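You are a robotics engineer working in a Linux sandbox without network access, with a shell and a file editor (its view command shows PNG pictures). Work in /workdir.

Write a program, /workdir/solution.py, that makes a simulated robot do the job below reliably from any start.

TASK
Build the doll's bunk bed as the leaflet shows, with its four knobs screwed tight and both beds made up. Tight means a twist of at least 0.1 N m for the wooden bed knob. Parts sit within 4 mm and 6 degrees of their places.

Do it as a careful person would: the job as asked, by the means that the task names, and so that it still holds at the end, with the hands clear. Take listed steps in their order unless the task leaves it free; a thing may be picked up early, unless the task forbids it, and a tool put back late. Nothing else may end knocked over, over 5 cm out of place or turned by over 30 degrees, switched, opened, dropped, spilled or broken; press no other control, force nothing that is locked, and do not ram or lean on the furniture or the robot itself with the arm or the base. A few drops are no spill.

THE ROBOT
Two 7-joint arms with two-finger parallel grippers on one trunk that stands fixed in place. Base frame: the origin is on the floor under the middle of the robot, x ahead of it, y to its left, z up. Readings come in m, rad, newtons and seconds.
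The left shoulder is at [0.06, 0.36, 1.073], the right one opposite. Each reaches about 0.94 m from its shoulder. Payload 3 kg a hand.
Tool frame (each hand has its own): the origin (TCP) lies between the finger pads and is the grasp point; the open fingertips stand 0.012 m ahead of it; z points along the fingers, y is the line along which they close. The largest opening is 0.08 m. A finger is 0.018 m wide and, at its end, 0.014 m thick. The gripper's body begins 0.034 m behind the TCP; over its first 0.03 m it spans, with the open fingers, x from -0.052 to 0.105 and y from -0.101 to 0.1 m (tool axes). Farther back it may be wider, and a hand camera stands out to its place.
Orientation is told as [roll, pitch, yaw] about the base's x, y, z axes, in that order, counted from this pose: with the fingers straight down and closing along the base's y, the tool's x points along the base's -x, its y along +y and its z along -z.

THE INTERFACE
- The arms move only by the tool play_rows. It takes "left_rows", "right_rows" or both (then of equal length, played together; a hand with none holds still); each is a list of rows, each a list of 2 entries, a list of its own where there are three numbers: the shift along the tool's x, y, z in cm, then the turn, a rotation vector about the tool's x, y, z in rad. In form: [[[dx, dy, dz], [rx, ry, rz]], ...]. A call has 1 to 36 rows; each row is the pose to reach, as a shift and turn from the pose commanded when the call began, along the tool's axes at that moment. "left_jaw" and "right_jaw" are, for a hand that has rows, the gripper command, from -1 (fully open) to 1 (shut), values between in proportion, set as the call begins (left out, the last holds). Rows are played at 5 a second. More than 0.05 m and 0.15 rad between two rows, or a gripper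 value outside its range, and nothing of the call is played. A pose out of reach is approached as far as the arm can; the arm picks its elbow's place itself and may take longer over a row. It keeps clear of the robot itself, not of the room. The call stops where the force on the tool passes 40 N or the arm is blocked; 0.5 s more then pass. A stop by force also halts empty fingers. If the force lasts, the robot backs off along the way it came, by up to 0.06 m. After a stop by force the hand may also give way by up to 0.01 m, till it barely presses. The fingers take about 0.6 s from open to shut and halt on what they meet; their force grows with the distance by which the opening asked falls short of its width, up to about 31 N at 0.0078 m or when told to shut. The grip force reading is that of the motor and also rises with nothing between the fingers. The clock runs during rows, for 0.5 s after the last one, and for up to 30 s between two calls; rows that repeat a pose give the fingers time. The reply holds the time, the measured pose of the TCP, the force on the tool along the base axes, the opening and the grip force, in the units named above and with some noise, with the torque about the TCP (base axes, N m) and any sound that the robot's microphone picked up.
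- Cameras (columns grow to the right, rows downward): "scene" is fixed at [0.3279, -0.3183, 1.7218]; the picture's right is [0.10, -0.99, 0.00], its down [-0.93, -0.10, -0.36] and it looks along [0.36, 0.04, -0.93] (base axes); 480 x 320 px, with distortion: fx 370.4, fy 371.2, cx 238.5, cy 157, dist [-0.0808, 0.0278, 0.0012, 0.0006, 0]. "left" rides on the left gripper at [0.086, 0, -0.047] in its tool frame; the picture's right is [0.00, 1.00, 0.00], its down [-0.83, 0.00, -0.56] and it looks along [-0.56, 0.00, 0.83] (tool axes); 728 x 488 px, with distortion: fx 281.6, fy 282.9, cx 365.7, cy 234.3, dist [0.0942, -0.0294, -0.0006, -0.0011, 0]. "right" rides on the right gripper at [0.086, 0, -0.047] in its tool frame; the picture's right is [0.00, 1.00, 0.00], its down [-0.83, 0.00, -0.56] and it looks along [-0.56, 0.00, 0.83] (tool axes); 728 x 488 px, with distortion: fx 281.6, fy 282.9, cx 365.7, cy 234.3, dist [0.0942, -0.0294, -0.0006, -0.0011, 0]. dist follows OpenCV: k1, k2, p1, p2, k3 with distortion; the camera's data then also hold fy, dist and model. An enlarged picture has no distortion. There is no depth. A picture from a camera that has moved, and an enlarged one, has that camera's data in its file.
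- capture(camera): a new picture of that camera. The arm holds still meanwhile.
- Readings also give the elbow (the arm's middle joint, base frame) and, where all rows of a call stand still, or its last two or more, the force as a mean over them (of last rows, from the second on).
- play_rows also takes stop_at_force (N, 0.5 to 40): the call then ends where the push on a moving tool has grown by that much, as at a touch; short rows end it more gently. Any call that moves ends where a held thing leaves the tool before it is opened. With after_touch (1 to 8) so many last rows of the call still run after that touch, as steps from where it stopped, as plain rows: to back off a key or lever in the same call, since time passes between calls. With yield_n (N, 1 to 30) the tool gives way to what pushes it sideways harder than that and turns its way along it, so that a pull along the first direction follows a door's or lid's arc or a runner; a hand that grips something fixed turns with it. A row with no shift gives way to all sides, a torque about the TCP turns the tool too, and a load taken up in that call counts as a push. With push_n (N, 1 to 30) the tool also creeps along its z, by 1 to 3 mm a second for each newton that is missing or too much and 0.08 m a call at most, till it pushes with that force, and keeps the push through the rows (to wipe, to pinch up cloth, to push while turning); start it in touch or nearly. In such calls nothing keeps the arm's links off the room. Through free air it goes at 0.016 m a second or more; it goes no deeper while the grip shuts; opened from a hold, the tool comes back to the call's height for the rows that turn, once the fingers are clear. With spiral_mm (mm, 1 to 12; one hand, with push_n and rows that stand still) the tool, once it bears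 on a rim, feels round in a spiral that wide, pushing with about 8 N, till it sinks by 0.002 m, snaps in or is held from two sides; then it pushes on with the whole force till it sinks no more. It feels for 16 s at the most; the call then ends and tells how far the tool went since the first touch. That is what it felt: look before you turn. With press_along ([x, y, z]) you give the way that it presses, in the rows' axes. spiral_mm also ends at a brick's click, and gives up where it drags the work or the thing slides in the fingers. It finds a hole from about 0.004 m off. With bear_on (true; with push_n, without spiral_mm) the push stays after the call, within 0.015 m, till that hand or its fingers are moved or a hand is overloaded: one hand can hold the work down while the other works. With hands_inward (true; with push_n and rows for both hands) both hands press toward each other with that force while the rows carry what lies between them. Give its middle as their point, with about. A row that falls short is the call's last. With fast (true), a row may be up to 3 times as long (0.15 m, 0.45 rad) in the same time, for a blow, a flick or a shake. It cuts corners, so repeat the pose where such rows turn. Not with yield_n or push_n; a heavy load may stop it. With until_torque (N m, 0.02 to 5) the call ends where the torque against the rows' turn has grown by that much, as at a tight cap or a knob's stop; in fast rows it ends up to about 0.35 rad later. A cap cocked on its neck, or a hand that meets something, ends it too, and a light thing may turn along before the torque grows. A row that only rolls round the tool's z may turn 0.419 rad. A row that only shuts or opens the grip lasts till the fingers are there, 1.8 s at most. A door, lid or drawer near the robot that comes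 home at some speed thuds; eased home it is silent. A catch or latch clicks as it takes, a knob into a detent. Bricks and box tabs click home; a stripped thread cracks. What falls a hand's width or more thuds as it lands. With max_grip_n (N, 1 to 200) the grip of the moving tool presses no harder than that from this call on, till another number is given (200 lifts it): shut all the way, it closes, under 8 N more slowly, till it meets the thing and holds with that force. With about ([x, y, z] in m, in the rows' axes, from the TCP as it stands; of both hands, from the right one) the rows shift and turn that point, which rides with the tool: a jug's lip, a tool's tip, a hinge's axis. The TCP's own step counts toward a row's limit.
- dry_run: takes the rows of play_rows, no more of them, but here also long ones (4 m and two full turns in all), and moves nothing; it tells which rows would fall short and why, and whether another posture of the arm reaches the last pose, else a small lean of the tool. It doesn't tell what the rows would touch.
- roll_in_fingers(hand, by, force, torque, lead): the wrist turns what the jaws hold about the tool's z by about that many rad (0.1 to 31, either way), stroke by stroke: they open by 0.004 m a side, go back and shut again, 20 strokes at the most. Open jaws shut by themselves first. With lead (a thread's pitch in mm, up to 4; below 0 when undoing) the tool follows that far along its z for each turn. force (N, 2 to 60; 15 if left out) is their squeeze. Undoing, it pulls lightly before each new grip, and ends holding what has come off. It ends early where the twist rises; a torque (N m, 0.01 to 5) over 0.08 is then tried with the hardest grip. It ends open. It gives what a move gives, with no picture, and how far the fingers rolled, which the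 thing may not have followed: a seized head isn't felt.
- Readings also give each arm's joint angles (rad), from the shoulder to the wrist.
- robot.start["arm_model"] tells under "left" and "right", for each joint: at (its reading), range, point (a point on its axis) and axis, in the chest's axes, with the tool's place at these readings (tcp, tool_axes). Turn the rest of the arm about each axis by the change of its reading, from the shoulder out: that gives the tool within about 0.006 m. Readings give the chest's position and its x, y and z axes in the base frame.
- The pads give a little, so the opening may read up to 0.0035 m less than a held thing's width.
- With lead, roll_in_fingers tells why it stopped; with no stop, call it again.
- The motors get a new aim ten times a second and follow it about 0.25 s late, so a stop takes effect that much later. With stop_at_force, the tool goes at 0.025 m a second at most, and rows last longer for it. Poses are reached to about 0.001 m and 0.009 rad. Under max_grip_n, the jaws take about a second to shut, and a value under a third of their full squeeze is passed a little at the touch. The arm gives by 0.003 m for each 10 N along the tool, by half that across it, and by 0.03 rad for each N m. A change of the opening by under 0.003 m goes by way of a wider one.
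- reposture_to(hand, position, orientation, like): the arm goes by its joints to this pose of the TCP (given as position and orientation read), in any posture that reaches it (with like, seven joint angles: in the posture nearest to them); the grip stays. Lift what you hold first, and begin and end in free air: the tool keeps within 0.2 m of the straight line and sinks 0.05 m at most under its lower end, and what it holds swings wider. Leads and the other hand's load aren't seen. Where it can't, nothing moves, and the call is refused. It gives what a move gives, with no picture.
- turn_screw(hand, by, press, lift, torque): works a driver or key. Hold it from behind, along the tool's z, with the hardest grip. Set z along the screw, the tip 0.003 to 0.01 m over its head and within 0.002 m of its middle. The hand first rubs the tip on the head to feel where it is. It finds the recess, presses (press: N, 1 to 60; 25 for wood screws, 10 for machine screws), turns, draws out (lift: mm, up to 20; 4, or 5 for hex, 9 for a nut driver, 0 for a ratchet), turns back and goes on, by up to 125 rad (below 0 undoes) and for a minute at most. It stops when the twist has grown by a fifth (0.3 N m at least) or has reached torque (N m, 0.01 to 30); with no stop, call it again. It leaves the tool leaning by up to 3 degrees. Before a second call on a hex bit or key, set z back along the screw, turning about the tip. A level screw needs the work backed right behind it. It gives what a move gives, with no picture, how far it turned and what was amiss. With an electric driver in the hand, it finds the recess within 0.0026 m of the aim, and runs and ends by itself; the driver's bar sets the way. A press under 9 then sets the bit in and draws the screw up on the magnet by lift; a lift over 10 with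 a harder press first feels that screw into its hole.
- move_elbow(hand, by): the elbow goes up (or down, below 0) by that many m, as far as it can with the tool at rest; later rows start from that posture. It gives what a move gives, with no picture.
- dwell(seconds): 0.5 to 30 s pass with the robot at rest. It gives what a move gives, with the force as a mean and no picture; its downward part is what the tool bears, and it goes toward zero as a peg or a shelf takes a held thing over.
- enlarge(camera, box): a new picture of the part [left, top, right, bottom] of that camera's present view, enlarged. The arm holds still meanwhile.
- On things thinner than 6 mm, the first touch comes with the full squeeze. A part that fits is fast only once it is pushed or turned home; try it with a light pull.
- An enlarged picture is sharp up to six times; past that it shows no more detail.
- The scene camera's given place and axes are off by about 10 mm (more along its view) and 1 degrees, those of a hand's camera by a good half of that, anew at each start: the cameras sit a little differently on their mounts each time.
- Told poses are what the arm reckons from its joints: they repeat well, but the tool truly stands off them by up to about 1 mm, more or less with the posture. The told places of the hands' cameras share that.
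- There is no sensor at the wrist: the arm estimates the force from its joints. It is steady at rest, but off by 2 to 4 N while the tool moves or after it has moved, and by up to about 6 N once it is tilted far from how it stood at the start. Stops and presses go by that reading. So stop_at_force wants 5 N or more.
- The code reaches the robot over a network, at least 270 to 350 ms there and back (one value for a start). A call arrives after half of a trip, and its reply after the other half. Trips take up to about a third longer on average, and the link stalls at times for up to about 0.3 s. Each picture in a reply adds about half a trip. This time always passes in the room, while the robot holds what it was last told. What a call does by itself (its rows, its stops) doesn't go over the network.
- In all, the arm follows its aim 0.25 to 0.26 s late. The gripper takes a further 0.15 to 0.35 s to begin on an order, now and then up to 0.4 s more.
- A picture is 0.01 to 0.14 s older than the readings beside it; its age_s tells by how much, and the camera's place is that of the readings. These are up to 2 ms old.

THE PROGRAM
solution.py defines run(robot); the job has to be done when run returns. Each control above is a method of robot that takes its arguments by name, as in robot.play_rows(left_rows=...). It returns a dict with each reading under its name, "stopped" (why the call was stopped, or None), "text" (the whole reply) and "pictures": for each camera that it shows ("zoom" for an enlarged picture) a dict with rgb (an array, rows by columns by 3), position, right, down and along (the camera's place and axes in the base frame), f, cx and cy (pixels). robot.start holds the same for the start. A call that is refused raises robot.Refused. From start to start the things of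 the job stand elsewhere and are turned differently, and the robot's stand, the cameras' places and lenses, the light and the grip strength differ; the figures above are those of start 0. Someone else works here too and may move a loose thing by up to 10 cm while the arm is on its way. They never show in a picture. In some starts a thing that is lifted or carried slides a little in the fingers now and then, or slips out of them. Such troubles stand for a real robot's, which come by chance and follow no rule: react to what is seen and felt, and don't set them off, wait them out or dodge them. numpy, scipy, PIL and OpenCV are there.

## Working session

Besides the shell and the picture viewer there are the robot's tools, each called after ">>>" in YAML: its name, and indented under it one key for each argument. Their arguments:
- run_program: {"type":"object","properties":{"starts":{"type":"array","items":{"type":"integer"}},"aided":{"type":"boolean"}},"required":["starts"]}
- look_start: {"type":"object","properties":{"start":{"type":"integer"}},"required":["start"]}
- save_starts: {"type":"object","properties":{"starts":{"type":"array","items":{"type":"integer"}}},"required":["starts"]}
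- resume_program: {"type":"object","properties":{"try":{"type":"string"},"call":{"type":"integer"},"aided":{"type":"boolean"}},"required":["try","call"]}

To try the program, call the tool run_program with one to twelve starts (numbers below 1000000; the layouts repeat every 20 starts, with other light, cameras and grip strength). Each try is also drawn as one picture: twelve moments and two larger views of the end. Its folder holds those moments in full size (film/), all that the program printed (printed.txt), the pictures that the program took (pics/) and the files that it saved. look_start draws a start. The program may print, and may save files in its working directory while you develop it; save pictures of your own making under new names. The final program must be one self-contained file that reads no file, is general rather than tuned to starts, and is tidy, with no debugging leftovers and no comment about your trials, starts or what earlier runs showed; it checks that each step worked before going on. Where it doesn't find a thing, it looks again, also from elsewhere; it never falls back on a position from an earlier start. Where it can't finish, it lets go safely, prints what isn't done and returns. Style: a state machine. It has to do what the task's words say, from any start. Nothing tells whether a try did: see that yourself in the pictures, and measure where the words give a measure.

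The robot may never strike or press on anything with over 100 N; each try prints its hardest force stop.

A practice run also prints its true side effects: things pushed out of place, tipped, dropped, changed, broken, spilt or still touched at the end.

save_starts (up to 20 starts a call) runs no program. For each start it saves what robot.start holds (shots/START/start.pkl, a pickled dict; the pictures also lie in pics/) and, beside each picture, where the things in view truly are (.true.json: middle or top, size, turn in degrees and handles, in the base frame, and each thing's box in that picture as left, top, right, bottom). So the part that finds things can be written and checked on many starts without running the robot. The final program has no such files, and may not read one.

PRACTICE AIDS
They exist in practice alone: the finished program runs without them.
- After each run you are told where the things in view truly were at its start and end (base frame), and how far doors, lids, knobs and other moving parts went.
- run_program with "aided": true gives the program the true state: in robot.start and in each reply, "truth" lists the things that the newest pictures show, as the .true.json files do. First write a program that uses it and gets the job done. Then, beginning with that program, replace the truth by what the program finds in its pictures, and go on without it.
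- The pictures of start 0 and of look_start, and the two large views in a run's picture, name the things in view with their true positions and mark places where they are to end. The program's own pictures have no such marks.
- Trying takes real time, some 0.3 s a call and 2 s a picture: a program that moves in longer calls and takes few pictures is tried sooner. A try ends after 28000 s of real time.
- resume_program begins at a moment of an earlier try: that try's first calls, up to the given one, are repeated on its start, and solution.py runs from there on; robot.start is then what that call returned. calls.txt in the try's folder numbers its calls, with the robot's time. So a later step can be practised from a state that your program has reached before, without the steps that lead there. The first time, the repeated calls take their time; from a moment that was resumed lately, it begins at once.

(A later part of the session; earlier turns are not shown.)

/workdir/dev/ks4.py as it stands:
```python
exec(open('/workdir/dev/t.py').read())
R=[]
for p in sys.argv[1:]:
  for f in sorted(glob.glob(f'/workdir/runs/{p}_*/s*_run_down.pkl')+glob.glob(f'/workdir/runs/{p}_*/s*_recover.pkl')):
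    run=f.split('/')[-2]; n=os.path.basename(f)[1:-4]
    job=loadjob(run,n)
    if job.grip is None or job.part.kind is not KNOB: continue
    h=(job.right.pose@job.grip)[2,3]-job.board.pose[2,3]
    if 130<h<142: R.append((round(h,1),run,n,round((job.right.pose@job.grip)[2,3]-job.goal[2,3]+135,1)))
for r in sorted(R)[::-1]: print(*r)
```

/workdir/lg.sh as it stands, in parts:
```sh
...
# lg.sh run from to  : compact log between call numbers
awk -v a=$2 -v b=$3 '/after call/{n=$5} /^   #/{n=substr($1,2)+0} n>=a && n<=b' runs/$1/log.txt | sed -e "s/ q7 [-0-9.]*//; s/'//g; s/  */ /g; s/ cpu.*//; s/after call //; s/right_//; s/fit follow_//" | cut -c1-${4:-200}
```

>>> run_program:
  starts: [76,77,78,79,80,81,82,83,84,85,86,87]
  aided: true

```text
start 76: the program ran to its end; ended at 1205 s after 484 calls; force stops 0; side effects: none; picture: runs/026_start76/film.png
truly, at the start (base frame, m): upper bunk frame middle [0.898, -0.339, 0.737], turned -45.0 degrees; bed post middle [0.488, 0.099, 0.788], turned -45.0 degrees; bed post middle [0.53, 0.057, 0.788], turned -45.0 degrees; bed post middle [0.573, 0.014, 0.788], turned -45.0 degrees; bed post middle [0.615, -0.028, 0.788], turned -45.0 degrees; doll mattress middle [0.795, -0.392, 0.74], turned -45.0 degrees; blue doll pillow middle [0.885, -0.482, 0.737], turned -45.0 degrees; doll mattress middle [0.728, -0.46, 0.74], turned -45.0 degrees; purple doll pillow middle [0.818, -0.549, 0.737], turned -45.0 degrees; guard rail middle [0.467, -0.156, 0.749], turned -45.0 degrees; bunk ladder middle [0.368, -0.064, 0.798], turned -45.0 degrees; wooden bed knob middle [0.438, 0.049, 0.739], turned -45.0 degrees; wooden bed knob middle [0.481, 0.007, 0.739], turned -45.0 degrees; wooden bed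 knob middle [0.523, -0.035, 0.739], turned -45.0 degrees; wooden bed knob middle [0.566, -0.078, 0.739], turned -45.0 degrees; doll bunk leaflet middle [0.807, 0.002, 0.853], turned -44.0 degrees
truly, at the end (base frame, m): upper bunk frame middle [0.669, -0.2, 0.852], turned -48.0 degrees; bed post middle [0.58, -0.16, 0.811], turned -49.0 degrees; bed post middle [0.7, -0.291, 0.811], turned -48.0 degrees; bed post middle [0.636, -0.109, 0.811], turned -48.0 degrees; bed post middle [0.756, -0.24, 0.811], turned -49.0 degrees; doll mattress middle [0.668, -0.2, 0.761], turned -47.0 degrees; blue doll pillow middle [0.629, -0.158, 0.78], turned -47.0 degrees; doll mattress middle [0.669, -0.2, 0.86], turned -48.0 degrees; purple doll pillow middle [0.629, -0.156, 0.879], turned -48.0 degrees; guard rail middle [0.627, -0.206, 0.869], turned -48.0 degrees; bunk ladder middle [0.676, -0.266, 0.798], turned -48.0 degrees; wooden bed knob middle [0.756, -0.24, 0.87], turned -107.0 degrees; wooden bed knob middle [0.7, -0.291, 0.87], turned -123.0 degrees; wooden bed knob middle [0.58, -0.16, 0.87], turned -54.0 degrees; wooden bed knob middle [0.636, -0.109, 0.87], turned -47.0 degrees
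carry: the post slipped out of the fingers
The bunk bed is built.
t 1205.0 calls 484 cpu 85

start 77: the program ran to its end; ended at 1178 s after 479 calls; force stops 0; side effects: none; picture: runs/026_start77/film.png
truly, at the start (base frame, m): upper bunk frame middle [0.898, -0.339, 0.737], turned -45.0 degrees; bed post middle [0.488, 0.099, 0.788], turned -45.0 degrees; bed post middle [0.53, 0.057, 0.788], turned -45.0 degrees; bed post middle [0.573, 0.014, 0.788], turned -45.0 degrees; bed post middle [0.615, -0.028, 0.788], turned -45.0 degrees; doll mattress middle [0.795, -0.392, 0.74], turned -45.0 degrees; blue doll pillow middle [0.885, -0.482, 0.737], turned -45.0 degrees; doll mattress middle [0.728, -0.46, 0.74], turned -45.0 degrees; purple doll pillow middle [0.818, -0.549, 0.737], turned -45.0 degrees; guard rail middle [0.467, -0.156, 0.749], turned -45.0 degrees; bunk ladder middle [0.368, -0.064, 0.798], turned -45.0 degrees; wooden bed knob middle [0.438, 0.049, 0.739], turned -45.0 degrees; wooden bed knob middle [0.481, 0.007, 0.739], turned -45.0 degrees; wooden bed knob middle [0.523, -0.035, 0.739], turned -45.0 degrees; wooden bed knob middle [0.566, -0.078, 0.739], turned -45.0 degrees; doll bunk leaflet middle [0.843, -0.03, 0.853], turned -45.0 degrees
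truly, at the end (base frame, m): upper bunk frame middle [0.671, -0.202, 0.852], turned -46.0 degrees; bed post middle [0.582, -0.165, 0.811], turned -47.0 degrees; bed post middle [0.705, -0.293, 0.811], turned -47.0 degrees; bed post middle [0.637, -0.112, 0.811], turned -47.0 degrees; bed post middle [0.76, -0.24, 0.811], turned -47.0 degrees; doll mattress middle [0.671, -0.203, 0.761], turned -46.0 degrees; blue doll pillow middle [0.632, -0.162, 0.78], turned -46.0 degrees; doll mattress middle [0.67, -0.202, 0.86], turned -47.0 degrees; purple doll pillow middle [0.631, -0.161, 0.879], turned -46.0 degrees; guard rail middle [0.629, -0.209, 0.869], turned -46.0 degrees; bunk ladder middle [0.68, -0.268, 0.798], turned -46.0 degrees; wooden bed knob middle [0.76, -0.24, 0.87], turned -96.0 degrees; wooden bed knob middle [0.705, -0.293, 0.87], turned -120.0 degrees; wooden bed knob middle [0.637, -0.112, 0.87], turned -71.0 degrees; wooden bed knob middle [0.582, -0.165, 0.87], turned 22.0 degrees
approach: the mattress is not where it was
The bunk bed is built.
t 1177.7 calls 479 cpu 87

start 78: the program ran to its end; ended at 1305 s after 532 calls; force stops 0; side effects: none; picture: runs/026_start78/film.png
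truly, at the start (base frame, m): upper bunk frame middle [0.898, -0.339, 0.737], turned -45.0 degrees; bed post middle [0.488, 0.099, 0.788], turned -45.0 degrees; bed post middle [0.53, 0.057, 0.788], turned -45.0 degrees; bed post middle [0.573, 0.014, 0.788], turned -45.0 degrees; bed post middle [0.615, -0.028, 0.788], turned -45.0 degrees; doll mattress middle [0.795, -0.392, 0.74], turned -45.0 degrees; blue doll pillow middle [0.885, -0.482, 0.737], turned -45.0 degrees; doll mattress middle [0.728, -0.46, 0.74], turned -45.0 degrees; purple doll pillow middle [0.818, -0.549, 0.737], turned -45.0 degrees; guard rail middle [0.467, -0.156, 0.749], turned -45.0 degrees; bunk ladder middle [0.368, -0.064, 0.798], turned -45.0 degrees; wooden bed knob middle [0.438, 0.049, 0.739], turned -45.0 degrees; wooden bed knob middle [0.481, 0.007, 0.739], turned -45.0 degrees; wooden bed knob middle [0.523, -0.035, 0.739], turned -45.0 degrees; wooden bed knob middle [0.566, -0.078, 0.739], turned -45.0 degrees; green project board middle [0.647, -0.223, 0.738], turned -45.0 degrees
truly, at the end (base frame, m): upper bunk frame middle [0.674, -0.205, 0.852], turned -49.0 degrees; bed post middle [0.586, -0.163, 0.811], turned -49.0 degrees; bed post middle [0.703, -0.297, 0.811], turned -50.0 degrees; bed post middle [0.644, -0.113, 0.811], turned -50.0 degrees; bed post middle [0.761, -0.247, 0.811], turned -52.0 degrees; doll mattress middle [0.673, -0.204, 0.761], turned -49.0 degrees; blue doll pillow middle [0.637, -0.163, 0.78], turned -49.0 degrees; doll mattress middle [0.673, -0.204, 0.86], turned -49.0 degrees; purple doll pillow middle [0.635, -0.161, 0.879], turned -48.0 degrees; guard rail middle [0.631, -0.209, 0.869], turned -49.0 degrees; bunk ladder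 middle [0.68, -0.271, 0.798], turned -49.0 degrees; wooden bed knob middle [0.761, -0.247, 0.87], turned -106.0 degrees; wooden bed knob middle [0.703, -0.297, 0.87], turned -124.0 degrees; wooden bed knob middle [0.644, -0.113, 0.87], turned -121.0 degrees; wooden bed knob middle [0.586, -0.163, 0.87], turned 100.0 degrees
calibrate_camera: the views of the lower frame do not agree
calibrate_camera: the views of the lower frame do not agree
calibrate_camera: the views of the lower frame do not agree
calibrate_camera: the views of the lower frame do not agree
align: the bed is not where it was
The bunk bed is built.
t 1305.2 calls 532 cpu 126

start 79: the program ran to its end; ended at 624 s after 280 calls; force stops 1, the hardest at 55 N; side effects: none; picture: runs/026_start79/film.png
truly, at the start (base frame, m): upper bunk frame middle [0.898, -0.34, 0.737], turned -45.0 degrees; bed post middle [0.488, 0.099, 0.788], turned -45.0 degrees; bed post middle [0.53, 0.056, 0.788], turned -45.0 degrees; bed post middle [0.573, 0.014, 0.788], turned -45.0 degrees; bed post middle [0.615, -0.028, 0.788], turned -45.0 degrees; doll mattress middle [0.795, -0.393, 0.74], turned -45.0 degrees; blue doll pillow middle [0.885, -0.482, 0.737], turned -45.0 degrees; doll mattress middle [0.728, -0.46, 0.74], turned -45.0 degrees; purple doll pillow middle [0.818, -0.55, 0.737], turned -45.0 degrees; guard rail middle [0.467, -0.156, 0.749], turned -45.0 degrees; bunk ladder middle [0.368, -0.064, 0.798], turned -45.0 degrees; wooden bed knob middle [0.438, 0.049, 0.739], turned -45.0 degrees; wooden bed knob middle [0.481, 0.007, 0.739], turned -45.0 degrees; wooden bed knob middle [0.523, -0.035, 0.739], turned -45.0 degrees; wooden bed knob middle [0.566,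 -0.078, 0.739], turned -45.0 degrees; lower bunk frame middle [0.668, -0.202, 0.749], turned -45.0 degrees
truly, at the end (base frame, m): upper bunk frame middle [0.528, -0.158, 0.783], turned 87.0 degrees; bed post middle [0.568, -0.251, 0.786], turned 84.0 degrees; bed post middle [0.62, -0.279, 0.736], turned 138.0 degrees; bed post middle [0.5, -0.264, 0.776], turned 118.0 degrees; bed post middle [0.667, -0.241, 0.779], turned -63.0 degrees; doll mattress middle [0.651, -0.179, 0.761], turned -47.0 degrees; blue doll pillow middle [0.612, -0.139, 0.78], turned -47.0 degrees; doll mattress middle [0.728, -0.46, 0.74], turned -45.0 degrees; purple doll pillow middle [0.818, -0.55, 0.737], turned -45.0 degrees; guard rail middle [0.467, -0.156, 0.749], turned -45.0 degrees; bunk ladder middle [0.368, -0.064, 0.798], turned -45.0 degrees; wooden bed knob middle [0.438, 0.049, 0.739], turned -45.0 degrees; wooden bed knob middle [0.481, 0.007, 0.739], turned -45.0 degrees; wooden bed knob middle [0.557, -0.232, 0.843], turned -56.0 degrees; wooden bed knob middle [0.481, -0.229, 0.828], turned -135.0 degrees
calibrate_camera: the views of the lower frame do not agree
calibrate_camera: the views of the lower frame do not agree
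seat: the knob does not go in
recover: the bed is not to be seen
recover: the bed is not to be seen
recover: the bed is not to be seen
recover: the bed is not to be seen
recover: the bed is not to be seen
recover: the bed is not to be seen
recover: the bed is not to be seen
recover: the bed is not to be seen
Not done: knob, knob, knob, mattress, purple pillow, ladder, guard rail, tightening a knob
t 623.5 calls 280 cpu 123

start 80: the program ran to its end; ended at 1227 s after 487 calls; force stops 0; side effects: none; picture: runs/026_start80/film.png
truly, at the start (base frame, m): upper bunk frame middle [0.898, -0.339, 0.737], turned -45.0 degrees; bed post middle [0.488, 0.099, 0.788], turned -45.0 degrees; bed post middle [0.53, 0.057, 0.788], turned -45.0 degrees; bed post middle [0.573, 0.014, 0.788], turned -45.0 degrees; bed post middle [0.615, -0.028, 0.788], turned -45.0 degrees; doll mattress middle [0.795, -0.392, 0.74], turned -45.0 degrees; blue doll pillow middle [0.885, -0.482, 0.737], turned -45.0 degrees; doll mattress middle [0.728, -0.46, 0.74], turned -45.0 degrees; purple doll pillow middle [0.818, -0.549, 0.737], turned -45.0 degrees; guard rail middle [0.467, -0.156, 0.749], turned -45.0 degrees; bunk ladder middle [0.368, -0.064, 0.798], turned -45.0 degrees; wooden bed knob middle [0.438, 0.049, 0.739], turned -45.0 degrees; wooden bed knob middle [0.481, 0.007, 0.739], turned -45.0 degrees; wooden bed knob middle [0.523, -0.035, 0.739], turned -45.0 degrees; wooden bed knob middle [0.566, -0.078, 0.739], turned -45.0 degrees; lower bunk frame middle [0.668, -0.202, 0.749], turned -45.0 degrees
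truly, at the end (base frame, m): upper bunk frame middle [0.672, -0.203, 0.852], turned -46.0 degrees; bed post middle [0.584, -0.165, 0.811], turned -47.0 degrees; bed post middle [0.707, -0.293, 0.811], turned -47.0 degrees; bed post middle [0.639, -0.113, 0.811], turned -47.0 degrees; bed post middle [0.762, -0.24, 0.811], turned -47.0 degrees; doll mattress middle [0.673, -0.202, 0.761], turned -45.0 degrees; blue doll pillow middle [0.634, -0.161, 0.78], turned -46.0 degrees; doll mattress middle [0.671, -0.203, 0.86], turned -45.0 degrees; purple doll pillow middle [0.633, -0.162, 0.879], turned -45.0 degrees; guard rail middle [0.631, -0.21, 0.869], turned -46.0 degrees; bunk ladder middle [0.681, -0.268, 0.798], turned -46.0 degrees; wooden bed knob middle [0.762, -0.24, 0.87], turned -105.0 degrees; wooden bed knob middle [0.707, -0.293, 0.87], turned -124.0 degrees; wooden bed knob middle [0.584, -0.165, 0.87], turned -50.0 degrees; wooden bed knob middle [0.639, -0.113, 0.87], turned -40.0 degrees
approach: the knob is not where it was
The bunk bed is built.
t 1227.0 calls 487 cpu 86

start 81: the program ran to its end; ended at 1227 s after 500 calls; force stops 0; side effects: none; picture: runs/026_start81/film.png
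truly, at the start (base frame, m): upper bunk frame middle [0.898, -0.34, 0.737], turned -45.0 degrees; bed post middle [0.488, 0.099, 0.788], turned -45.0 degrees; bed post middle [0.53, 0.056, 0.788], turned -45.0 degrees; bed post middle [0.573, 0.014, 0.788], turned -45.0 degrees; bed post middle [0.615, -0.028, 0.788], turned -45.0 degrees; doll mattress middle [0.795, -0.393, 0.74], turned -45.0 degrees; blue doll pillow middle [0.885, -0.482, 0.737], turned -45.0 degrees; doll mattress middle [0.728, -0.46, 0.74], turned -45.0 degrees; purple doll pillow middle [0.818, -0.55, 0.737], turned -45.0 degrees; guard rail middle [0.467, -0.156, 0.749], turned -45.0 degrees; bunk ladder middle [0.368, -0.064, 0.798], turned -45.0 degrees; wooden bed knob middle [0.438, 0.049, 0.739], turned -45.0 degrees; wooden bed knob middle [0.481, 0.007, 0.739], turned -45.0 degrees; wooden bed knob middle [0.523, -0.035, 0.739], turned -45.0 degrees; wooden bed knob middle [0.566, -0.078, 0.739], turned -45.0 degrees; lower bunk frame middle [0.668, -0.202, 0.749], turned -45.0 degrees
truly, at the end (base frame, m): upper bunk frame middle [0.673, -0.201, 0.852], turned -49.0 degrees; bed post middle [0.585, -0.159, 0.811], turned -54.0 degrees; bed post middle [0.702, -0.294, 0.811], turned -54.0 degrees; bed post middle [0.643, -0.11, 0.811], turned -55.0 degrees; bed post middle [0.76, -0.244, 0.811], turned -51.0 degrees; doll mattress middle [0.671, -0.202, 0.761], turned -48.0 degrees; blue doll pillow middle [0.634, -0.159, 0.78], turned -49.0 degrees; doll mattress middle [0.672, -0.203, 0.86], turned -49.0 degrees; purple doll pillow middle [0.635, -0.16, 0.879], turned -49.0 degrees; guard rail middle [0.631, -0.206, 0.869], turned -49.0 degrees; bunk ladder middle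 [0.677, -0.268, 0.798], turned -50.0 degrees; wooden bed knob middle [0.76, -0.244, 0.87], turned -105.0 degrees; wooden bed knob middle [0.702, -0.294, 0.87], turned -37.0 degrees; wooden bed knob middle [0.585, -0.159, 0.87], turned -74.0 degrees; wooden bed knob middle [0.643, -0.11, 0.87], turned -72.0 degrees
seat: the post does not go in
seat: the post does not go in
The bunk bed is built.
t 1227.2 calls 500 cpu 84

start 82: the program ran to its end; ended at 573 s after 256 calls; force stops 1, the hardest at 46 N; side effects: none; picture: runs/026_start82/film.png
truly, at the start (base frame, m): upper bunk frame middle [0.898, -0.339, 0.737], turned -45.0 degrees; bed post middle [0.488, 0.099, 0.788], turned -45.0 degrees; bed post middle [0.53, 0.057, 0.788], turned -45.0 degrees; bed post middle [0.573, 0.014, 0.788], turned -45.0 degrees; bed post middle [0.615, -0.028, 0.788], turned -45.0 degrees; doll mattress middle [0.795, -0.392, 0.74], turned -45.0 degrees; blue doll pillow middle [0.885, -0.482, 0.737], turned -45.0 degrees; doll mattress middle [0.728, -0.46, 0.74], turned -45.0 degrees; purple doll pillow middle [0.818, -0.549, 0.737], turned -45.0 degrees; guard rail middle [0.467, -0.156, 0.749], turned -45.0 degrees; bunk ladder middle [0.368, -0.064, 0.798], turned -45.0 degrees; wooden bed knob middle [0.438, 0.049, 0.739], turned -45.0 degrees; wooden bed knob middle [0.481, 0.007, 0.739], turned -45.0 degrees; wooden bed knob middle [0.523, -0.035, 0.739], turned -45.0 degrees; wooden bed knob middle [0.566, -0.078, 0.739], turned -45.0 degrees; doll bunk leaflet middle [0.846, -0.034, 0.853], turned -44.0 degrees
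truly, at the end (base frame, m): upper bunk frame middle [0.549, -0.168, 0.788], turned 92.0 degrees; bed post middle [0.593, -0.262, 0.783], turned 84.0 degrees; bed post middle [0.595, -0.263, 0.736], turned 91.0 degrees; bed post middle [0.516, -0.275, 0.78], turned 145.0 degrees; bed post middle [0.679, -0.236, 0.779], turned -74.0 degrees; doll mattress middle [0.66, -0.183, 0.761], turned -48.0 degrees; blue doll pillow middle [0.623, -0.141, 0.78], turned -47.0 degrees; doll mattress middle [0.728, -0.46, 0.74], turned -45.0 degrees; purple doll pillow middle [0.818, -0.549, 0.737], turned -45.0 degrees; guard rail middle [0.467, -0.156, 0.749], turned -45.0 degrees; bunk ladder middle [0.368, -0.064, 0.798], turned -45.0 degrees; wooden bed knob middle [0.438, 0.049, 0.739], turned -45.0 degrees; wooden bed knob middle [0.481, 0.007, 0.739], turned -45.0 degrees; wooden bed knob middle [0.587, -0.241, 0.84], turned -3.0 degrees; wooden bed knob middle [0.513, -0.242, 0.837], turned -113.0 degrees
seat: the knob does not go in
recover: the bed is not to be seen
recover: the bed is not to be seen
recover: the bed is not to be seen
recover: the bed is not to be seen
recover: the bed is not to be seen
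recover: the bed is not to be seen
recover: the bed is not to be seen
recover: the bed is not to be seen
Not done: knob, knob, knob, mattress, purple pillow, ladder, guard rail, tightening a knob
t 573.2 calls 256 cpu 103

start 83: the program ran to its end; ended at 1156 s after 461 calls; force stops 0; side effects: none; picture: runs/026_start83/film.png
truly, at the start (base frame, m): upper bunk frame middle [0.898, -0.339, 0.737], turned -45.0 degrees; bed post middle [0.488, 0.099, 0.788], turned -45.0 degrees; bed post middle [0.53, 0.057, 0.788], turned -45.0 degrees; bed post middle [0.573, 0.014, 0.788], turned -45.0 degrees; bed post middle [0.615, -0.028, 0.788], turned -45.0 degrees; doll mattress middle [0.795, -0.392, 0.74], turned -45.0 degrees; blue doll pillow middle [0.885, -0.482, 0.737], turned -45.0 degrees; doll mattress middle [0.728, -0.46, 0.74], turned -45.0 degrees; purple doll pillow middle [0.818, -0.549, 0.737], turned -45.0 degrees; guard rail middle [0.467, -0.156, 0.749], turned -45.0 degrees; bunk ladder middle [0.368, -0.064, 0.798], turned -45.0 degrees; wooden bed knob middle [0.438, 0.049, 0.739], turned -45.0 degrees; wooden bed knob middle [0.481, 0.007, 0.739], turned -45.0 degrees; wooden bed knob middle [0.523, -0.035, 0.739], turned -45.0 degrees; wooden bed knob middle [0.566, -0.078, 0.739], turned -45.0 degrees; green project board middle [0.647, -0.223, 0.738], turned -45.0 degrees
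truly, at the end (base frame, m): upper bunk frame middle [0.669, -0.199, 0.852], turned -46.0 degrees; bed post middle [0.581, -0.162, 0.811], turned -47.0 degrees; bed post middle [0.704, -0.289, 0.811], turned -47.0 degrees; bed post middle [0.635, -0.109, 0.811], turned -47.0 degrees; bed post middle [0.759, -0.236, 0.811], turned -47.0 degrees; doll mattress middle [0.669, -0.199, 0.761], turned -45.0 degrees; blue doll pillow middle [0.629, -0.157, 0.78], turned -46.0 degrees; doll mattress middle [0.668, -0.199, 0.86], turned -45.0 degrees; purple doll pillow middle [0.629, -0.158, 0.879], turned -46.0 degrees; guard rail middle [0.627, -0.206, 0.869], turned -46.0 degrees; bunk ladder middle [0.678, -0.265, 0.798], turned -46.0 degrees; wooden bed knob middle [0.759, -0.236, 0.87], turned -104.0 degrees; wooden bed knob middle [0.704, -0.289, 0.87], turned -106.0 degrees; wooden bed knob middle [0.581, -0.162, 0.87], turned -44.0 degrees; wooden bed knob middle [0.635, -0.109, 0.87], turned -41.0 degrees
The bunk bed is built.
t 1155.5 calls 461 cpu 80

start 84: the program ran to its end; ended at 133 s after 56 calls; force stops 0; side effects: none; picture: runs/026_start84/film.png
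truly, at the start (base frame, m): upper bunk frame middle [0.898, -0.339, 0.737], turned -45.0 degrees; bed post middle [0.488, 0.099, 0.788], turned -45.0 degrees; bed post middle [0.53, 0.057, 0.788], turned -45.0 degrees; bed post middle [0.573, 0.014, 0.788], turned -45.0 degrees; bed post middle [0.615, -0.028, 0.788], turned -45.0 degrees; doll mattress middle [0.795, -0.392, 0.74], turned -45.0 degrees; blue doll pillow middle [0.885, -0.482, 0.737], turned -45.0 degrees; doll mattress middle [0.728, -0.46, 0.74], turned -45.0 degrees; purple doll pillow middle [0.818, -0.549, 0.737], turned -45.0 degrees; guard rail middle [0.467, -0.156, 0.749], turned -45.0 degrees; bunk ladder middle [0.368, -0.064, 0.798], turned -45.0 degrees; wooden bed knob middle [0.438, 0.049, 0.739], turned -45.0 degrees; wooden bed knob middle [0.481, 0.007, 0.739], turned -45.0 degrees; wooden bed knob middle [0.523, -0.035, 0.739], turned -45.0 degrees; wooden bed knob middle [0.566, -0.078, 0.739], turned -45.0 degrees; doll bunk leaflet middle [0.859, -0.026, 0.853], turned -44.0 degrees
truly, at the end (base frame, m): upper bunk frame middle [0.898, -0.339, 0.737], turned -45.0 degrees; bed post middle [0.488, 0.099, 0.788], turned -45.0 degrees; bed post middle [0.53, 0.057, 0.788], turned -45.0 degrees; bed post middle [0.573, 0.014, 0.788], turned -45.0 degrees; bed post middle [0.615, -0.028, 0.788], turned -45.0 degrees; doll mattress middle [0.795, -0.392, 0.74], turned -45.0 degrees; blue doll pillow middle [0.885, -0.482, 0.737], turned -45.0 degrees; doll mattress middle [0.728, -0.46, 0.74], turned -45.0 degrees; purple doll pillow middle [0.818, -0.549, 0.737], turned -45.0 degrees; guard rail middle [0.467, -0.156, 0.749], turned -45.0 degrees; bunk ladder middle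 [0.368, -0.064, 0.798], turned -45.0 degrees; wooden bed knob middle [0.438, 0.049, 0.739], turned -45.0 degrees; wooden bed knob middle [0.481, 0.007, 0.739], turned -45.0 degrees; wooden bed knob middle [0.523, -0.035, 0.739], turned -45.0 degrees; wooden bed knob middle [0.566, -0.078, 0.739], turned -45.0 degrees
calibrate_camera: the lower frame is not to be seen
calibrate_camera: the lower frame is not to be seen
calibrate_camera: the lower frame is not to be seen
calibrate_camera: the lower frame is not to be seen
calibrate_camera: the lower frame is not to be seen
calibrate_camera: the lower frame is not to be seen
calibrate_camera: the lower frame is not to be seen
calibrate_camera: the lower frame is not to be seen
calibrate_camera: the lower frame is not to be seen
Not done: mattress, blue pillow, post, post, post, post, upper frame, knob, knob, knob, knob, mattress, purple pillow, ladder, guard rail
t 132.6 calls 56 cpu 57

start 85: the program ran to its end; ended at 1220 s after 479 calls; force stops 0; side effects: none; picture: runs/026_start85/film.png
truly, at the start (base frame, m): upper bunk frame middle [0.898, -0.339, 0.737], turned -45.0 degrees; bed post middle [0.488, 0.099, 0.788], turned -45.0 degrees; bed post middle [0.53, 0.057, 0.788], turned -45.0 degrees; bed post middle [0.573, 0.014, 0.788], turned -45.0 degrees; bed post middle [0.615, -0.028, 0.788], turned -45.0 degrees; doll mattress middle [0.795, -0.392, 0.74], turned -45.0 degrees; blue doll pillow middle [0.885, -0.482, 0.737], turned -45.0 degrees; doll mattress middle [0.728, -0.46, 0.74], turned -45.0 degrees; purple doll pillow middle [0.818, -0.549, 0.737], turned -45.0 degrees; guard rail middle [0.467, -0.156, 0.749], turned -45.0 degrees; bunk ladder middle [0.368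, -0.064, 0.798], turned -45.0 degrees; wooden bed knob middle [0.438, 0.049, 0.739], turned -45.0 degrees; wooden bed knob middle [0.481, 0.007, 0.739], turned -45.0 degrees; wooden bed knob middle [0.523, -0.035, 0.739], turned -45.0 degrees; wooden bed knob middle [0.566, -0.078, 0.739], turned -45.0 degrees; doll bunk leaflet middle [0.834, -0.009, 0.853], turned -47.0 degrees
truly, at the end (base frame, m): upper bunk frame middle [0.668, -0.202, 0.852], turned -47.0 degrees; bed post middle [0.581, -0.162, 0.811], turned -49.0 degrees; bed post middle [0.702, -0.292, 0.811], turned -47.0 degrees; bed post middle [0.637, -0.111, 0.811], turned -48.0 degrees; bed post middle [0.758, -0.24, 0.811], turned -48.0 degrees; doll mattress middle [0.669, -0.201, 0.761], turned -46.0 degrees; blue doll pillow middle [0.63, -0.161, 0.78], turned -46.0 degrees; doll mattress middle [0.669, -0.201, 0.86], turned -47.0 degrees; purple doll pillow middle [0.63, -0.158, 0.879], turned -47.0 degrees; guard rail middle [0.626, -0.208, 0.869], turned -47.0 degrees; bunk ladder middle [0.677, -0.267, 0.798], turned -47.0 degrees; wooden bed knob middle [0.758, -0.24, 0.87], turned -104.0 degrees; wooden bed knob middle [0.702, -0.292, 0.87], turned -123.0 degrees; wooden bed knob middle [0.637, -0.111, 0.87], turned -118.0 degrees; wooden bed knob middle [0.581, -0.162, 0.87], turned 17.0 degrees
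seat: the knob does not go in
The bunk bed is built.
t 1219.5 calls 479 cpu 85

start 86: the program ran to its end; ended at 1194 s after 477 calls; force stops 0; side effects: none; picture: runs/026_start86/film.png
truly, at the start (base frame, m): upper bunk frame middle [0.898, -0.34, 0.737], turned -45.0 degrees; bed post middle [0.488, 0.099, 0.788], turned -45.0 degrees; bed post middle [0.53, 0.056, 0.788], turned -45.0 degrees; bed post middle [0.573, 0.014, 0.788], turned -45.0 degrees; bed post middle [0.615, -0.028, 0.788], turned -45.0 degrees; doll mattress middle [0.795, -0.393, 0.74], turned -45.0 degrees; blue doll pillow middle [0.885, -0.482, 0.737], turned -45.0 degrees; doll mattress middle [0.728, -0.46, 0.74], turned -45.0 degrees; purple doll pillow middle [0.818, -0.55, 0.737], turned -45.0 degrees; guard rail middle [0.467, -0.156, 0.749], turned -45.0 degrees; bunk ladder middle [0.368, -0.064, 0.798], turned -45.0 degrees; wooden bed knob middle [0.438, 0.049, 0.739], turned -45.0 degrees; wooden bed knob middle [0.481, 0.007, 0.739], turned -45.0 degrees; wooden bed knob middle [0.523, -0.035, 0.739], turned -45.0 degrees; wooden bed knob middle [0.566, -0.078, 0.739], turned -45.0 degrees; doll bunk leaflet middle [0.83, -0.005, 0.853], turned -44.0 degrees
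truly, at the end (base frame, m): upper bunk frame middle [0.672, -0.196, 0.852], turned -49.0 degrees; bed post middle [0.584, -0.154, 0.811], turned -49.0 degrees; bed post middle [0.7, -0.288, 0.811], turned -50.0 degrees; bed post middle [0.642, -0.104, 0.811], turned -50.0 degrees; bed post middle [0.758, -0.238, 0.811], turned -52.0 degrees; doll mattress middle [0.671, -0.196, 0.761], turned -49.0 degrees; blue doll pillow middle [0.634, -0.154, 0.78], turned -48.0 degrees; doll mattress middle [0.671, -0.195, 0.86], turned -48.0 degrees; purple doll pillow middle [0.634, -0.152, 0.879], turned -49.0 degrees; guard rail middle [0.63, -0.201, 0.869], turned -49.0 degrees; bunk ladder middle [0.677, -0.261, 0.798], turned -49.0 degrees; wooden bed knob middle [0.758, -0.238, 0.87], turned -106.0 degrees; wooden bed knob middle [0.7, -0.288, 0.87], turned -136.0 degrees; wooden bed knob middle [0.584, -0.154, 0.87], turned 32.0 degrees; wooden bed knob middle [0.642, -0.104, 0.87], turned -46.0 degrees
seat: the knob does not go in
The bunk bed is built.
t 1193.6 calls 477 cpu 81

start 87: the program ran to its end; ended at 1154 s after 460 calls; force stops 0; side effects: none; picture: runs/026_start87/film.png
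truly, at the start (base frame, m): upper bunk frame middle [0.898, -0.34, 0.737], turned -45.0 degrees; bed post middle [0.488, 0.099, 0.788], turned -45.0 degrees; bed post middle [0.53, 0.056, 0.788], turned -45.0 degrees; bed post middle [0.573, 0.014, 0.788], turned -45.0 degrees; bed post middle [0.615, -0.028, 0.788], turned -45.0 degrees; doll mattress middle [0.795, -0.393, 0.74], turned -45.0 degrees; blue doll pillow middle [0.885, -0.482, 0.737], turned -45.0 degrees; doll mattress middle [0.728, -0.46, 0.74], turned -45.0 degrees; purple doll pillow middle [0.818, -0.55, 0.737], turned -45.0 degrees; guard rail middle [0.467, -0.156, 0.749], turned -45.0 degrees; bunk ladder middle [0.368, -0.064, 0.798], turned -45.0 degrees; wooden bed knob middle [0.438, 0.049, 0.739], turned -45.0 degrees; wooden bed knob middle [0.481, 0.007, 0.739], turned -45.0 degrees; wooden bed knob middle [0.523, -0.035, 0.739], turned -45.0 degrees; wooden bed knob middle [0.566, -0.078, 0.739], turned -45.0 degrees; doll bunk leaflet middle [0.868, -0.037, 0.853], turned -43.0 degrees
truly, at the end (base frame, m): upper bunk frame middle [0.669, -0.2, 0.852], turned -47.0 degrees; bed post middle [0.579, -0.162, 0.811], turned -47.0 degrees; bed post middle [0.701, -0.291, 0.811], turned -48.0 degrees; bed post middle [0.635, -0.11, 0.811], turned -48.0 degrees; bed post middle [0.757, -0.239, 0.811], turned -48.0 degrees; doll mattress middle [0.667, -0.201, 0.761], turned -47.0 degrees; blue doll pillow middle [0.629, -0.159, 0.78], turned -47.0 degrees; doll mattress middle [0.668, -0.201, 0.86], turned -47.0 degrees; purple doll pillow middle [0.628, -0.159, 0.879], turned -47.0 degrees; guard rail middle [0.627, -0.206, 0.869], turned -47.0 degrees; bunk ladder middle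 [0.678, -0.266, 0.798], turned -47.0 degrees; wooden bed knob middle [0.757, -0.239, 0.87], turned -111.0 degrees; wooden bed knob middle [0.701, -0.291, 0.87], turned -131.0 degrees; wooden bed knob middle [0.635, -0.11, 0.87], turned -127.0 degrees; wooden bed knob middle [0.579, -0.162, 0.87], turned 14.0 degrees
The bunk bed is built.
t 1153.6 calls 460 cpu 80
```

```bash
cd /workdir; for r in 79 82 85 86; do echo "--- $r"; grep -B12 -A5 -m1 "TROUBLE the knob does not go in" runs/026_start$r/log.txt | sed -e "s/ q7 [-0-9.]*//; s/'//g; s/  */ /g" | cut -c1-190; done; python dev/ks4.py 026 | head -14
```

```text
--- 79
 #211 t=483.6 r 10 {stop_at_force: 8.0} [219.6 45.7 15.4] wr 73 w 39.7 g 0.2 F [0.7, -1.0, 0.3] Tz -0.07 
 #212 t=485.0 r 1 {max_grip_n: 200, right_jaw: 1.0} [219.6 45.7 15.6] wr 73 w 21.1 g 29.8 F [0.6, -1.1, 0.1] Tz -0.09 
 #213 t=486.5 r 3 {} [219.1 45.8 45.3] wr 73 w 21.1 g 29.5 F [0.3, -1.3, -1.2] Tz -0.16 
== carry after call 213 step knob/7 cpu 80
 #214 t=491.0 r 18 {} [-87.7 71.1 163. ] wr 136 w 21.0 g 29.9 F [0.4, -0.9, -0.3] Tz 0.0 
== align after call 214 step knob/7 cpu 80
 TRUE held wooden bed knob off in tool [-0.6 0.6 0.2] tilt 0 yaw 62.0
 held knob v[215] sup 0.83 [-87.6 70.8 148.4 -0.1 0.2 99. ] slid [-0.2 0.2 -0.3] [-0. 0. 0.]
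 fit follow_bed upper frame v[215] sup 0.92 [ 1.9 30.4 115.3 0. 0. -0.4] moved [ 1.1 -0.5 -0.4 0. 0. 0.3]
== seat after call 215 step knob/7 cpu 81
 #216 t=494.1 r 6 {stop_at_force: 6} [-87.1 70.1 152.9] wr 136 w 21.0 g 29.9 F [0.4, -1.3, 0.2] Tz -0.04 stopped in row 6 (right hand): the force on the tool changed by as much as was asked;
 #217 t=497.0 r 10 {push_n: 9} [-87. 70.5 152.7] wr 136 w 21.0 g 29.7 F [-0.5, -1.5, 8.6] Tz -0.07 
TROUBLE the knob does not go in
== recover after call 217 step knob/7 cpu 81
 #218 t=498.9 r 5 {} [-86.8 69.8 174.7] wr 136 w 21.0 g 30.0 F [0.9, -1.5, 0.1] Tz -0.11 
 #219 t=499.9 r 1 {} [-86.9 69.5 178.6] wr 136 w 21.0 g 30.1 F [-0.2, -1.4, -0.5] Tz -0.04 
 #220 t=505.0 r 21 {} [-222.6 -8.6 296.9] wr -27 w 21.0 g 29.9 F [-0.7, -2.0, -1.4] Tz -0.16 
 #221 t=506.6 r 4 {} [-229.7 -12.2 302.8] wr -35 w 21.0 g 29.7 F [0.2, -0.4, -0.7] Tz -0.16 
--- 82
 #187 t=431.4 r 10 {stop_at_force: 8.0} [218.8 44.6 13.9] wr 76 w 40.0 g 0.0 F [-0.2, -0.4, -0.4] Tz 0.09 
 #188 t=432.9 r 1 {max_grip_n: 200, right_jaw: 1.0} [218.8 44.5 14.1] wr 76 w 21.1 g 36.0 F [-0.1, -0.4, -0.8] Tz -0.09 
 #189 t=434.3 r 3 {} [218.7 44.3 43.7] wr 76 w 21.1 g 35.4 F [-0.3, -0.9, -1.8] Tz -0.03 
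== carry after call 189 step knob/7 cpu 59
 #190 t=438.8 r 18 {} [-89. 67.7 161.5] wr 136 w 21.1 g 36.1 F [-0.1, -1.4, -0.3] Tz -0.22 
== align after call 190 step knob/7 cpu 59
 TRUE held wooden bed knob off in tool [-0.4 0.3 0.3] tilt 0 yaw 62.0
 held knob v[191] sup 0.84 [-88.7 68. 147.4 -0.1 -0.1 99.4] slid [-0. 0.2 -0.3] [-0. -0. 0.]
 fit follow_bed upper frame v[191] sup 0.90 [ 1. 29.9 114.6 0. 0. -0.2] moved [ 0.8 -0.3 -0.2 0. 0. 0.3]
== seat after call 191 step knob/7 cpu 60
 #192 t=441.8 r 6 {stop_at_force: 6} [-88.1 68.3 151.4] wr 136 w 21.1 g 35.8 F [1.0, -0.7, 0.6] Tz 0.03 stopped in row 6 (right hand): the force on the tool changed by as much as was asked; 
 #193 t=444.6 r 10 {push_n: 9} [-88.2 68.2 151.3] wr 136 w 21.1 g 36.5 F [0.4, -0.8, 8.2] Tz -0.13 
TROUBLE the knob does not go in
== recover after call 193 step knob/7 cpu 60
 #194 t=446.5 r 5 {} [-88. 68. 173.5] wr 136 w 21.1 g 36.1 F [-1.1, -0.4, -2.3] Tz -0.06 
 #195 t=447.6 r 1 {} [-87.8 67.7 177.8] wr 136 w 21.1 g 35.6 F [0.0, 1.0, -2.0] Tz -0.03 
 #196 t=452.9 r 22 {} [-223.6 -8.3 296.9] wr -27 w 21.1 g 36.2 F [1.3, 0.3, -3.3] Tz 0.01 
 #197 t=454.3 r 3 {} [-229.6 -11.2 302.2] wr -35 w 21.1 g 36.0 F [-0.5, -0.9, -2.8] Tz 0.12 
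--- 85
 #167 t=369.4 r 10 {stop_at_force: 8.0} [216.9 45.6 14.8] wr 70 w 39.8 g 0.2 F [-0.5, -1.6, 0.3] Tz 0.12 
 #168 t=370.9 r 1 {max_grip_n: 200, right_jaw: 1.0} [217.2 45.5 15.1] wr 70 w 21.4 g 23.4 F [-0.4, -1.1, 0.3] Tz 0.06 
 #169 t=372.5 r 4 {} [216.8 45.1 45.1] wr 70 w 21.4 g 22.8 F [-0.1, -1.4, -1.5] Tz 0.02 
== carry after call 169 step knob/8 cpu 64
 #170 t=377.3 r 19 {} [-89.1 -6.4 162. ] wr 139 w 21.4 g 22.8 F [0.4, -1.2, -0.1] Tz 0.04 
== align after call 170 step knob/8 cpu 64
 TRUE held wooden bed knob off in tool [ 0.2 0.2 -1.4] tilt 0 yaw 70.0
 held knob v[171] sup 0.83 [-89.2 -6.2 146.5 0.1 0. 99.8] slid [-0.1 -0.1 -0.1] [ 0. -0. -0.]
 fit follow_bed upper frame v[171] sup 0.90 [ 1.2 32.7 114.6 0. 0. 0.2] moved [ 1.8 1.4 -0. 0. 0. 0.2]
== seat after call 171 step knob/8 cpu 64
 #172 t=380.6 r 6 {stop_at_force: 6} [-87.5 -4.4 153.6] wr 139 w 21.4 g 22.8 F [0.3, -1.3, 0.3] Tz 0.0 stopped in row 6 (right hand): the force on the tool changed by as much as was asked; t
 #173 t=383.5 r 10 {push_n: 9} [-87.3 -4.3 153.1] wr 139 w 21.4 g 22.8 F [0.3, -1.4, 8.6] Tz 0.04 
TROUBLE the knob does not go in
== recover after call 173 step knob/8 cpu 64
 #174 t=385.4 r 5 {} [-87.6 -4.7 174.2] wr 139 w 21.4 g 22.8 F [0.6, -1.1, 0.1] Tz -0.11 
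 #175 t=386.5 r 1 {} [-87.3 -4.9 179.5] wr 139 w 21.4 g 23.3 F [0.4, -0.6, -0.3] Tz -0.1 
 #176 t=391.9 r 22 {} [-223.7 -10.6 296.5] wr -27 w 21.4 g 22.6 F [0.4, -0.8, 0.2] Tz -0.05 
 #177 t=393.4 r 3 {} [-229.8 -10.6 301.8] wr -35 w 21.4 g 22.9 F [1.0, -0.3, 0.8] Tz 0.05 
--- 86
 #214 t=509.3 r 10 {stop_at_force: 8.0} [-282.1 45.8 14.2] wr 139 w 40.0 g 0.1 F [-0.2, 0.6, 0.8] Tz 0.04 
 #215 t=510.7 r 1 {max_grip_n: 200, right_jaw: 1.0} [-282.1 45.9 14.3] wr 139 w 21.3 g 31.5 F [-0.2, 0.2, -0.1] Tz 0.04 
 #216 t=512.2 r 3 {} [-281.9 45.8 43.4] wr 139 w 21.3 g 31.8 F [-0.8, 0.0, -1.0] Tz -0.01 
== carry after call 216 step knob/6 cpu 63
 #217 t=516.5 r 17 {} [ 84.9 -9.4 163.7] wr 131 w 21.3 g 31.9 F [0.3, -0.1, 0.0] Tz -0.12 
== align after call 217 step knob/6 cpu 63
 TRUE held wooden bed knob off in tool [ 0. 1.8 -1.4] tilt 0 yaw -88.0
 held knob v[218] sup 0.76 [ 84.2 -10. 148.9 -0.1 -0.3 -42.8] slid [-0.4 -0.2 -0.6] [ 0. -0.1 0. ]
 fit follow_bed upper frame v[218] sup 0.92 [ -2.8 32.2 114.1 0. 0. -2.4] moved [-0.4 0.8 0.2 0. 0. 0.1]
== seat after call 218 step knob/6 cpu 63
 #219 t=519.7 r 7 {stop_at_force: 6} [ 85.5 -8.6 152.5] wr 131 w 21.3 g 32.3 F [-1.5, -0.8, 0.7] Tz 0.28 stopped in row 7 (right hand): the force on the tool changed by as much as was asked;
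 #220 t=522.5 r 10 {push_n: 9} [ 85.6 -8.1 152.3] wr 131 w 21.3 g 32.1 F [-0.8, 0.4, 8.9] Tz 0.25 
TROUBLE the knob does not go in
== recover after call 220 step knob/6 cpu 63
 #221 t=524.4 r 5 {} [ 85.4 -9.6 173.1] wr 131 w 21.3 g 32.4 F [-0.6, -1.0, -0.4] Tz -0.04 
 #222 t=525.4 r 1 {} [ 85.2 -8. 178.4] wr 131 w 21.3 g 32.2 F [1.1, -0.4, -1.6] Tz 0.01 
 #223 t=531.1 r 24 {} [-230.6 -11.7 302.1] wr -35 w 21.0 g 32.3 F [0.2, -0.1, -1.0] Tz -0.12 
 TRUE held wooden bed knob off in tool [ 0.8 -0.9 -1.4] tilt 16 yaw 127.0
138.6 026_start86 220_recover 138.4
138.4 026_start86 171_run_down 137.2
138.0 026_start85 173_recover 138.1
137.9 026_start86 195_run_down 136.9
137.7 026_start86 231_run_down 137.1
137.6 026_start77 164_run_down 137.2
137.5 026_start82 193_recover 137.6
137.5 026_start82 168_run_down 137.2
137.5 026_start78 229_run_down 137.2
137.4 026_start83 191_run_down 137.4
137.4 026_start79 217_recover 137.8
137.3 026_start87 166_run_down 136.9
137.3 026_start77 236_run_down 136.8
137.3 026_start77 188_run_down 136.9
```

```bash
cd /workdir; for r in 78 79 84; do echo "--- $r"; grep -E "calibrate|match|TROUBLE|fit " runs/026_start$r/log.txt | head -24 | cut -c1-170; done; sed -n 296,316p src/d_job.py
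```

```text
--- 78
== calibrate_camera after call 1 step mattress/15 cpu 5
      fit calibrate_camera board v[3, 5, 7] sup 0.69 [  8.4 -14.3  -0.6   0.    0.    0.3] moved [ -9.6 -14.7  33.4   0.    0.    0.3]
      fit calibrate_camera board v[3, 5, 7] sup 0.68 [  8.4 -14.4  -0.6   0.    0.    0.3] moved [ 0.  -0.1  0.1  0.   0.  -0. ]
      match lower frame 0.59 0.78 [ 7.5 16.8 -0.2  0.   0.   0.8]
      match lower frame 0.57 0.95 [ 8.5 19.5 -1.1 -0.7 -0.8  0.5]
      match lower frame 0.6 0.94 [ 7.1 16.6 -2.6 -1.  -0.2  0.7]
      match lower frame 0.38 0.67 [-16.7  15.3  -7.2  -0.4   0.1   0.8]
      match lower frame 0.59 0.98 [13.8 28.8 -4.2 -0.3 -0.6  0.6]
      match lower frame 0.68 0.96 [ 6.4 16.9 -0.9 -1.5 -0.4  0.7]
      match lower frame 0.62 0.98 [-9.2 22.2 -5.6 -1.   0.   0.3]
      calibrate [ 6.8  7.9  3.9 -1.  -0.4  0.8] [ 1.1 29.9  0.8  0.   0.  -0.3] 1.95
TROUBLE the views of the lower frame do not agree
== calibrate_camera after call 16 step mattress/15 cpu 16
      fit calibrate_camera board v[18, 20, 22] sup 0.65 [  8.7 -14.5  -0.3   0.    0.    0.4] moved [ -9.3 -14.9  33.7   0.    0.    0.4]
      fit calibrate_camera board v[18, 20, 22] sup 0.65 [  8.8 -14.5  -0.3   0.    0.    0.4] moved [ 0. -0.  0.  0.  0.  0.]
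      match lower frame 0.57 0.75 [ 7.6 16.4 -0.1  0.   0.   0.8]
      match lower frame 0.58 0.95 [ 8.6 19.6 -1.1 -0.6 -0.8  0.5]
      match lower frame 0.6 0.94 [ 7.  16.3 -2.3 -1.1 -0.3  0.7]
      match lower frame 0.37 0.65 [-16.   15.3  -7.2  -0.3   0.    0.7]
      match lower frame 0.59 0.98 [14.  28.5 -4.  -0.3 -0.6  0.6]
      match lower frame 0.69 0.97 [ 6.3 16.9 -1.  -1.4 -0.4  0.7]
      match lower frame 0.62 0.98 [-9.  22.3 -5.6 -1.   0.   0.3]
      calibrate [ 6.6  7.7  4.  -1.  -0.4  0.8] [ 1.3 29.7  0.7  0.   0.  -0.3] 1.88
TROUBLE the views of the lower frame do not agree
--- 79
== calibrate_camera after call 1 step mattress/15 cpu 4
      fit calibrate_camera board v[3, 5, 7] sup 0.90 [ 3.  -3.5 -7.5  0.   0.   0.3] moved [-15.   -3.9  26.5   0.    0.    0.3]
      fit calibrate_camera board v[3, 5, 7] sup 0.90 [ 3.  -3.5 -7.5  0.   0.   0.3] moved [-0.  0.  0.  0.  0. -0.]
      match lower frame 0.68 0.92 [ 2.7 27.4 -6.5  0.   0.   0.4]
      match lower frame 0.57 0.96 [ 4.2 28.6 -8.5 -0.7 -0.5  0.3]
      match lower frame 0.62 0.95 [ 2.4 27.  -8.3 -1.1  0.3  0.4]
      match lower frame 0.37 0.67 [-20.7  26.4 -10.5  -0.5   0.4   0.5]
      match lower frame 0.63 0.97 [ 1.2 31.1 -7.7 -0.6 -0.3  0.5]
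      match lower frame 0.66 0.97 [ 2.3 27.  -7.2 -1.6  0.   0.4]
      match lower frame 0.68 0.98 [ 0.8 27.1 -7.4 -0.5  0.4  0.2]
      calibrate [ 4.9 -1.  -3.9 -1.  -0.6  0.4] [ 0.2 29.3 -0.1  0.   0.  -0.2] 1.9
TROUBLE the views of the lower frame do not agree
== calibrate_camera after call 16 step mattress/15 cpu 16
      fit calibrate_camera board v[18, 20, 22] sup 0.92 [ 3.2 -4.  -7.3  0.   0.   0.3] moved [-14.8  -4.3  26.7   0.    0.    0.3]
      fit calibrate_camera board v[18, 20, 22] sup 0.92 [ 3.2 -4.  -7.3  0.   0.   0.3] moved [-0.  0.  0.  0.  0. -0.]
      match lower frame 0.7 0.92 [ 2.8 26.6 -6.4  0.   0.   0.3]
      match lower frame 0.58 0.96 [ 4.4 28.6 -8.5 -0.6 -0.5  0.3]
      match lower frame 0.63 0.95 [ 2.7 26.7 -8.3 -1.   0.2  0.4]
      match lower frame 0.38 0.68 [-20.8  26.6 -10.7  -0.4   0.5   0.5]
      match lower frame 0.61 0.98 [ 1.2 31.  -7.6 -0.6 -0.3  0.5]
      match lower frame 0.67 0.96 [ 2.3 26.9 -7.1 -1.6 -0.   0.4]
      match lower frame 0.68 0.98 [ 0.7 27.1 -7.8 -0.5  0.4  0.2]
      calibrate [ 4.7 -1.2 -3.4 -1.  -0.6  0.4] [ 0.2 29.2 -0.7  0.   0.  -0.2] 1.91
TROUBLE the views of the lower frame do not agree
--- 84
== calibrate_camera after call 1 step mattress/15 cpu 5
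      fit calibrate_camera board v[3, 5, 7] sup 0.59 [ 34.4  31.4 -42.    0.    0.   -0.2] moved [26.9 -0.7 -8.   0.   0.  -0.2]
      fit calibrate_camera board v[3, 5, 7] sup 0.60 [ 35.5  32.6 -43.9   0.    0.   -0.2] moved [ 1.2  1.1 -1.9  0.   0.   0. ]
      match lower frame 0.2 0.3 [286.6 108.  -39.8   0.    0.    0. ]
TROUBLE the lower frame is not to be seen
== calibrate_camera after call 7 step mattress/15 cpu 11
      fit calibrate_camera board v[9, 11, 13] sup 0.60 [ 34.9  32.4 -43.2   0.    0.   -0.2] moved [27.5  0.2 -9.2  0.   0.  -0.2]
      fit calibrate_camera board v[9, 11, 13] sup 0.61 [ 36.2  33.8 -45.4   0.    0.   -0.2] moved [ 1.3  1.3 -2.2  0.   0.  -0. ]
      match lower frame 0.21 0.31 [288.  114.6 -40.8   0.    0.    1.8]
TROUBLE the lower frame is not to be seen
== calibrate_camera after call 13 step mattress/15 cpu 17
      fit calibrate_camera board v[15, 17, 19] sup 0.60 [ 34.7  31.3 -42.6   0.    0.   -0.2] moved [27.3 -0.8 -8.6  0.   0.  -0.2]
      fit calibrate_camera board v[15, 17, 19] sup 0.59 [ 35.2  31.9 -43.4   0.    0.   -0.2] moved [ 0.5  0.5 -0.8  0.   0.   0. ]
      match lower frame 0.21 0.31 [288.  114.6 -41.2   0.    0.    2.3]
TROUBLE the lower frame is not to be seen
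== calibrate_camera after call 19 step mattress/15 cpu 23
      fit calibrate_camera board v[21, 23, 25] sup 0.60 [ 35.   32.5 -43.9   0.    0.   -0.3] moved [27.6  0.3 -9.9  0.   0.  -0.3]
      fit calibrate_camera board v[21, 23, 25] sup 0.60 [ 36.2  33.8 -45.9   0.    0.   -0.3] moved [ 1.2  1.3 -2.   0.   0.   0. ]
      match lower frame 0.21 0.31 [288.4 115.7 -42.9   0.    0.    1.3]
TROUBLE the lower frame is not to be seen
== calibrate_camera after call 25 step mattress/15 cpu 29
      fit calibrate_camera board v[27, 29, 31] sup 0.60 [ 35.9  33.  -44.8   0.    0.   -0.3] moved [ 28.5   0.9 -10.8   0.    0.   -0.3]
      fit calibrate_camera board v[27, 29, 31] sup 0.60 [ 36.7  33.8 -46.1   0.    0.   -0.3] moved [ 0.8  0.8 -1.3  0.   0.  -0. ]
      match lower frame 0.21 0.31 [288.2 114.3 -41.9   0.    0.    2.3]
        plan = Plan(views, self.board.pose, BOARD_HALF - 40)
        _, support, pose = best_match(views, [self.board], LOWER_FRAME.model, plan, headings=(-90, 90),
                                      freedom=(20, 20, 5, 0, 0, 10))
        if support < 0.4:
            raise Trouble("the lower frame is not to be seen")
        frame = Thing(LOWER_FRAME.model, pose, LOWER_FRAME)
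        middle = place(inverse(self.board.pose) @ pose, (0, 0, 30))
        close = [self.right.zoom(self.look_from(middle, 245, yaw, slope), frame.corners)
                 for yaw, slope in ((150, 60), (90, 75), (10, 56))]
        sightings = []
        for view in views + close:
            _, support, seen = best_match([view], [self.board], frame.model, Plan([view], pose, (16, 16)),
                                          headings=(-4, 4), freedom=(20, 20, 20, 2, 2, 5))
            if support > 0.65:
                sightings.append((view, seen))
        if len(sightings) < 5:
            raise Trouble("the lower frame does not show clearly")
        correction, frame.pose, error = calibrate(sightings, pose)
        if error > 0.6:
            raise Trouble("the views of the lower frame do not agree")
        self.right.correction = correction
```

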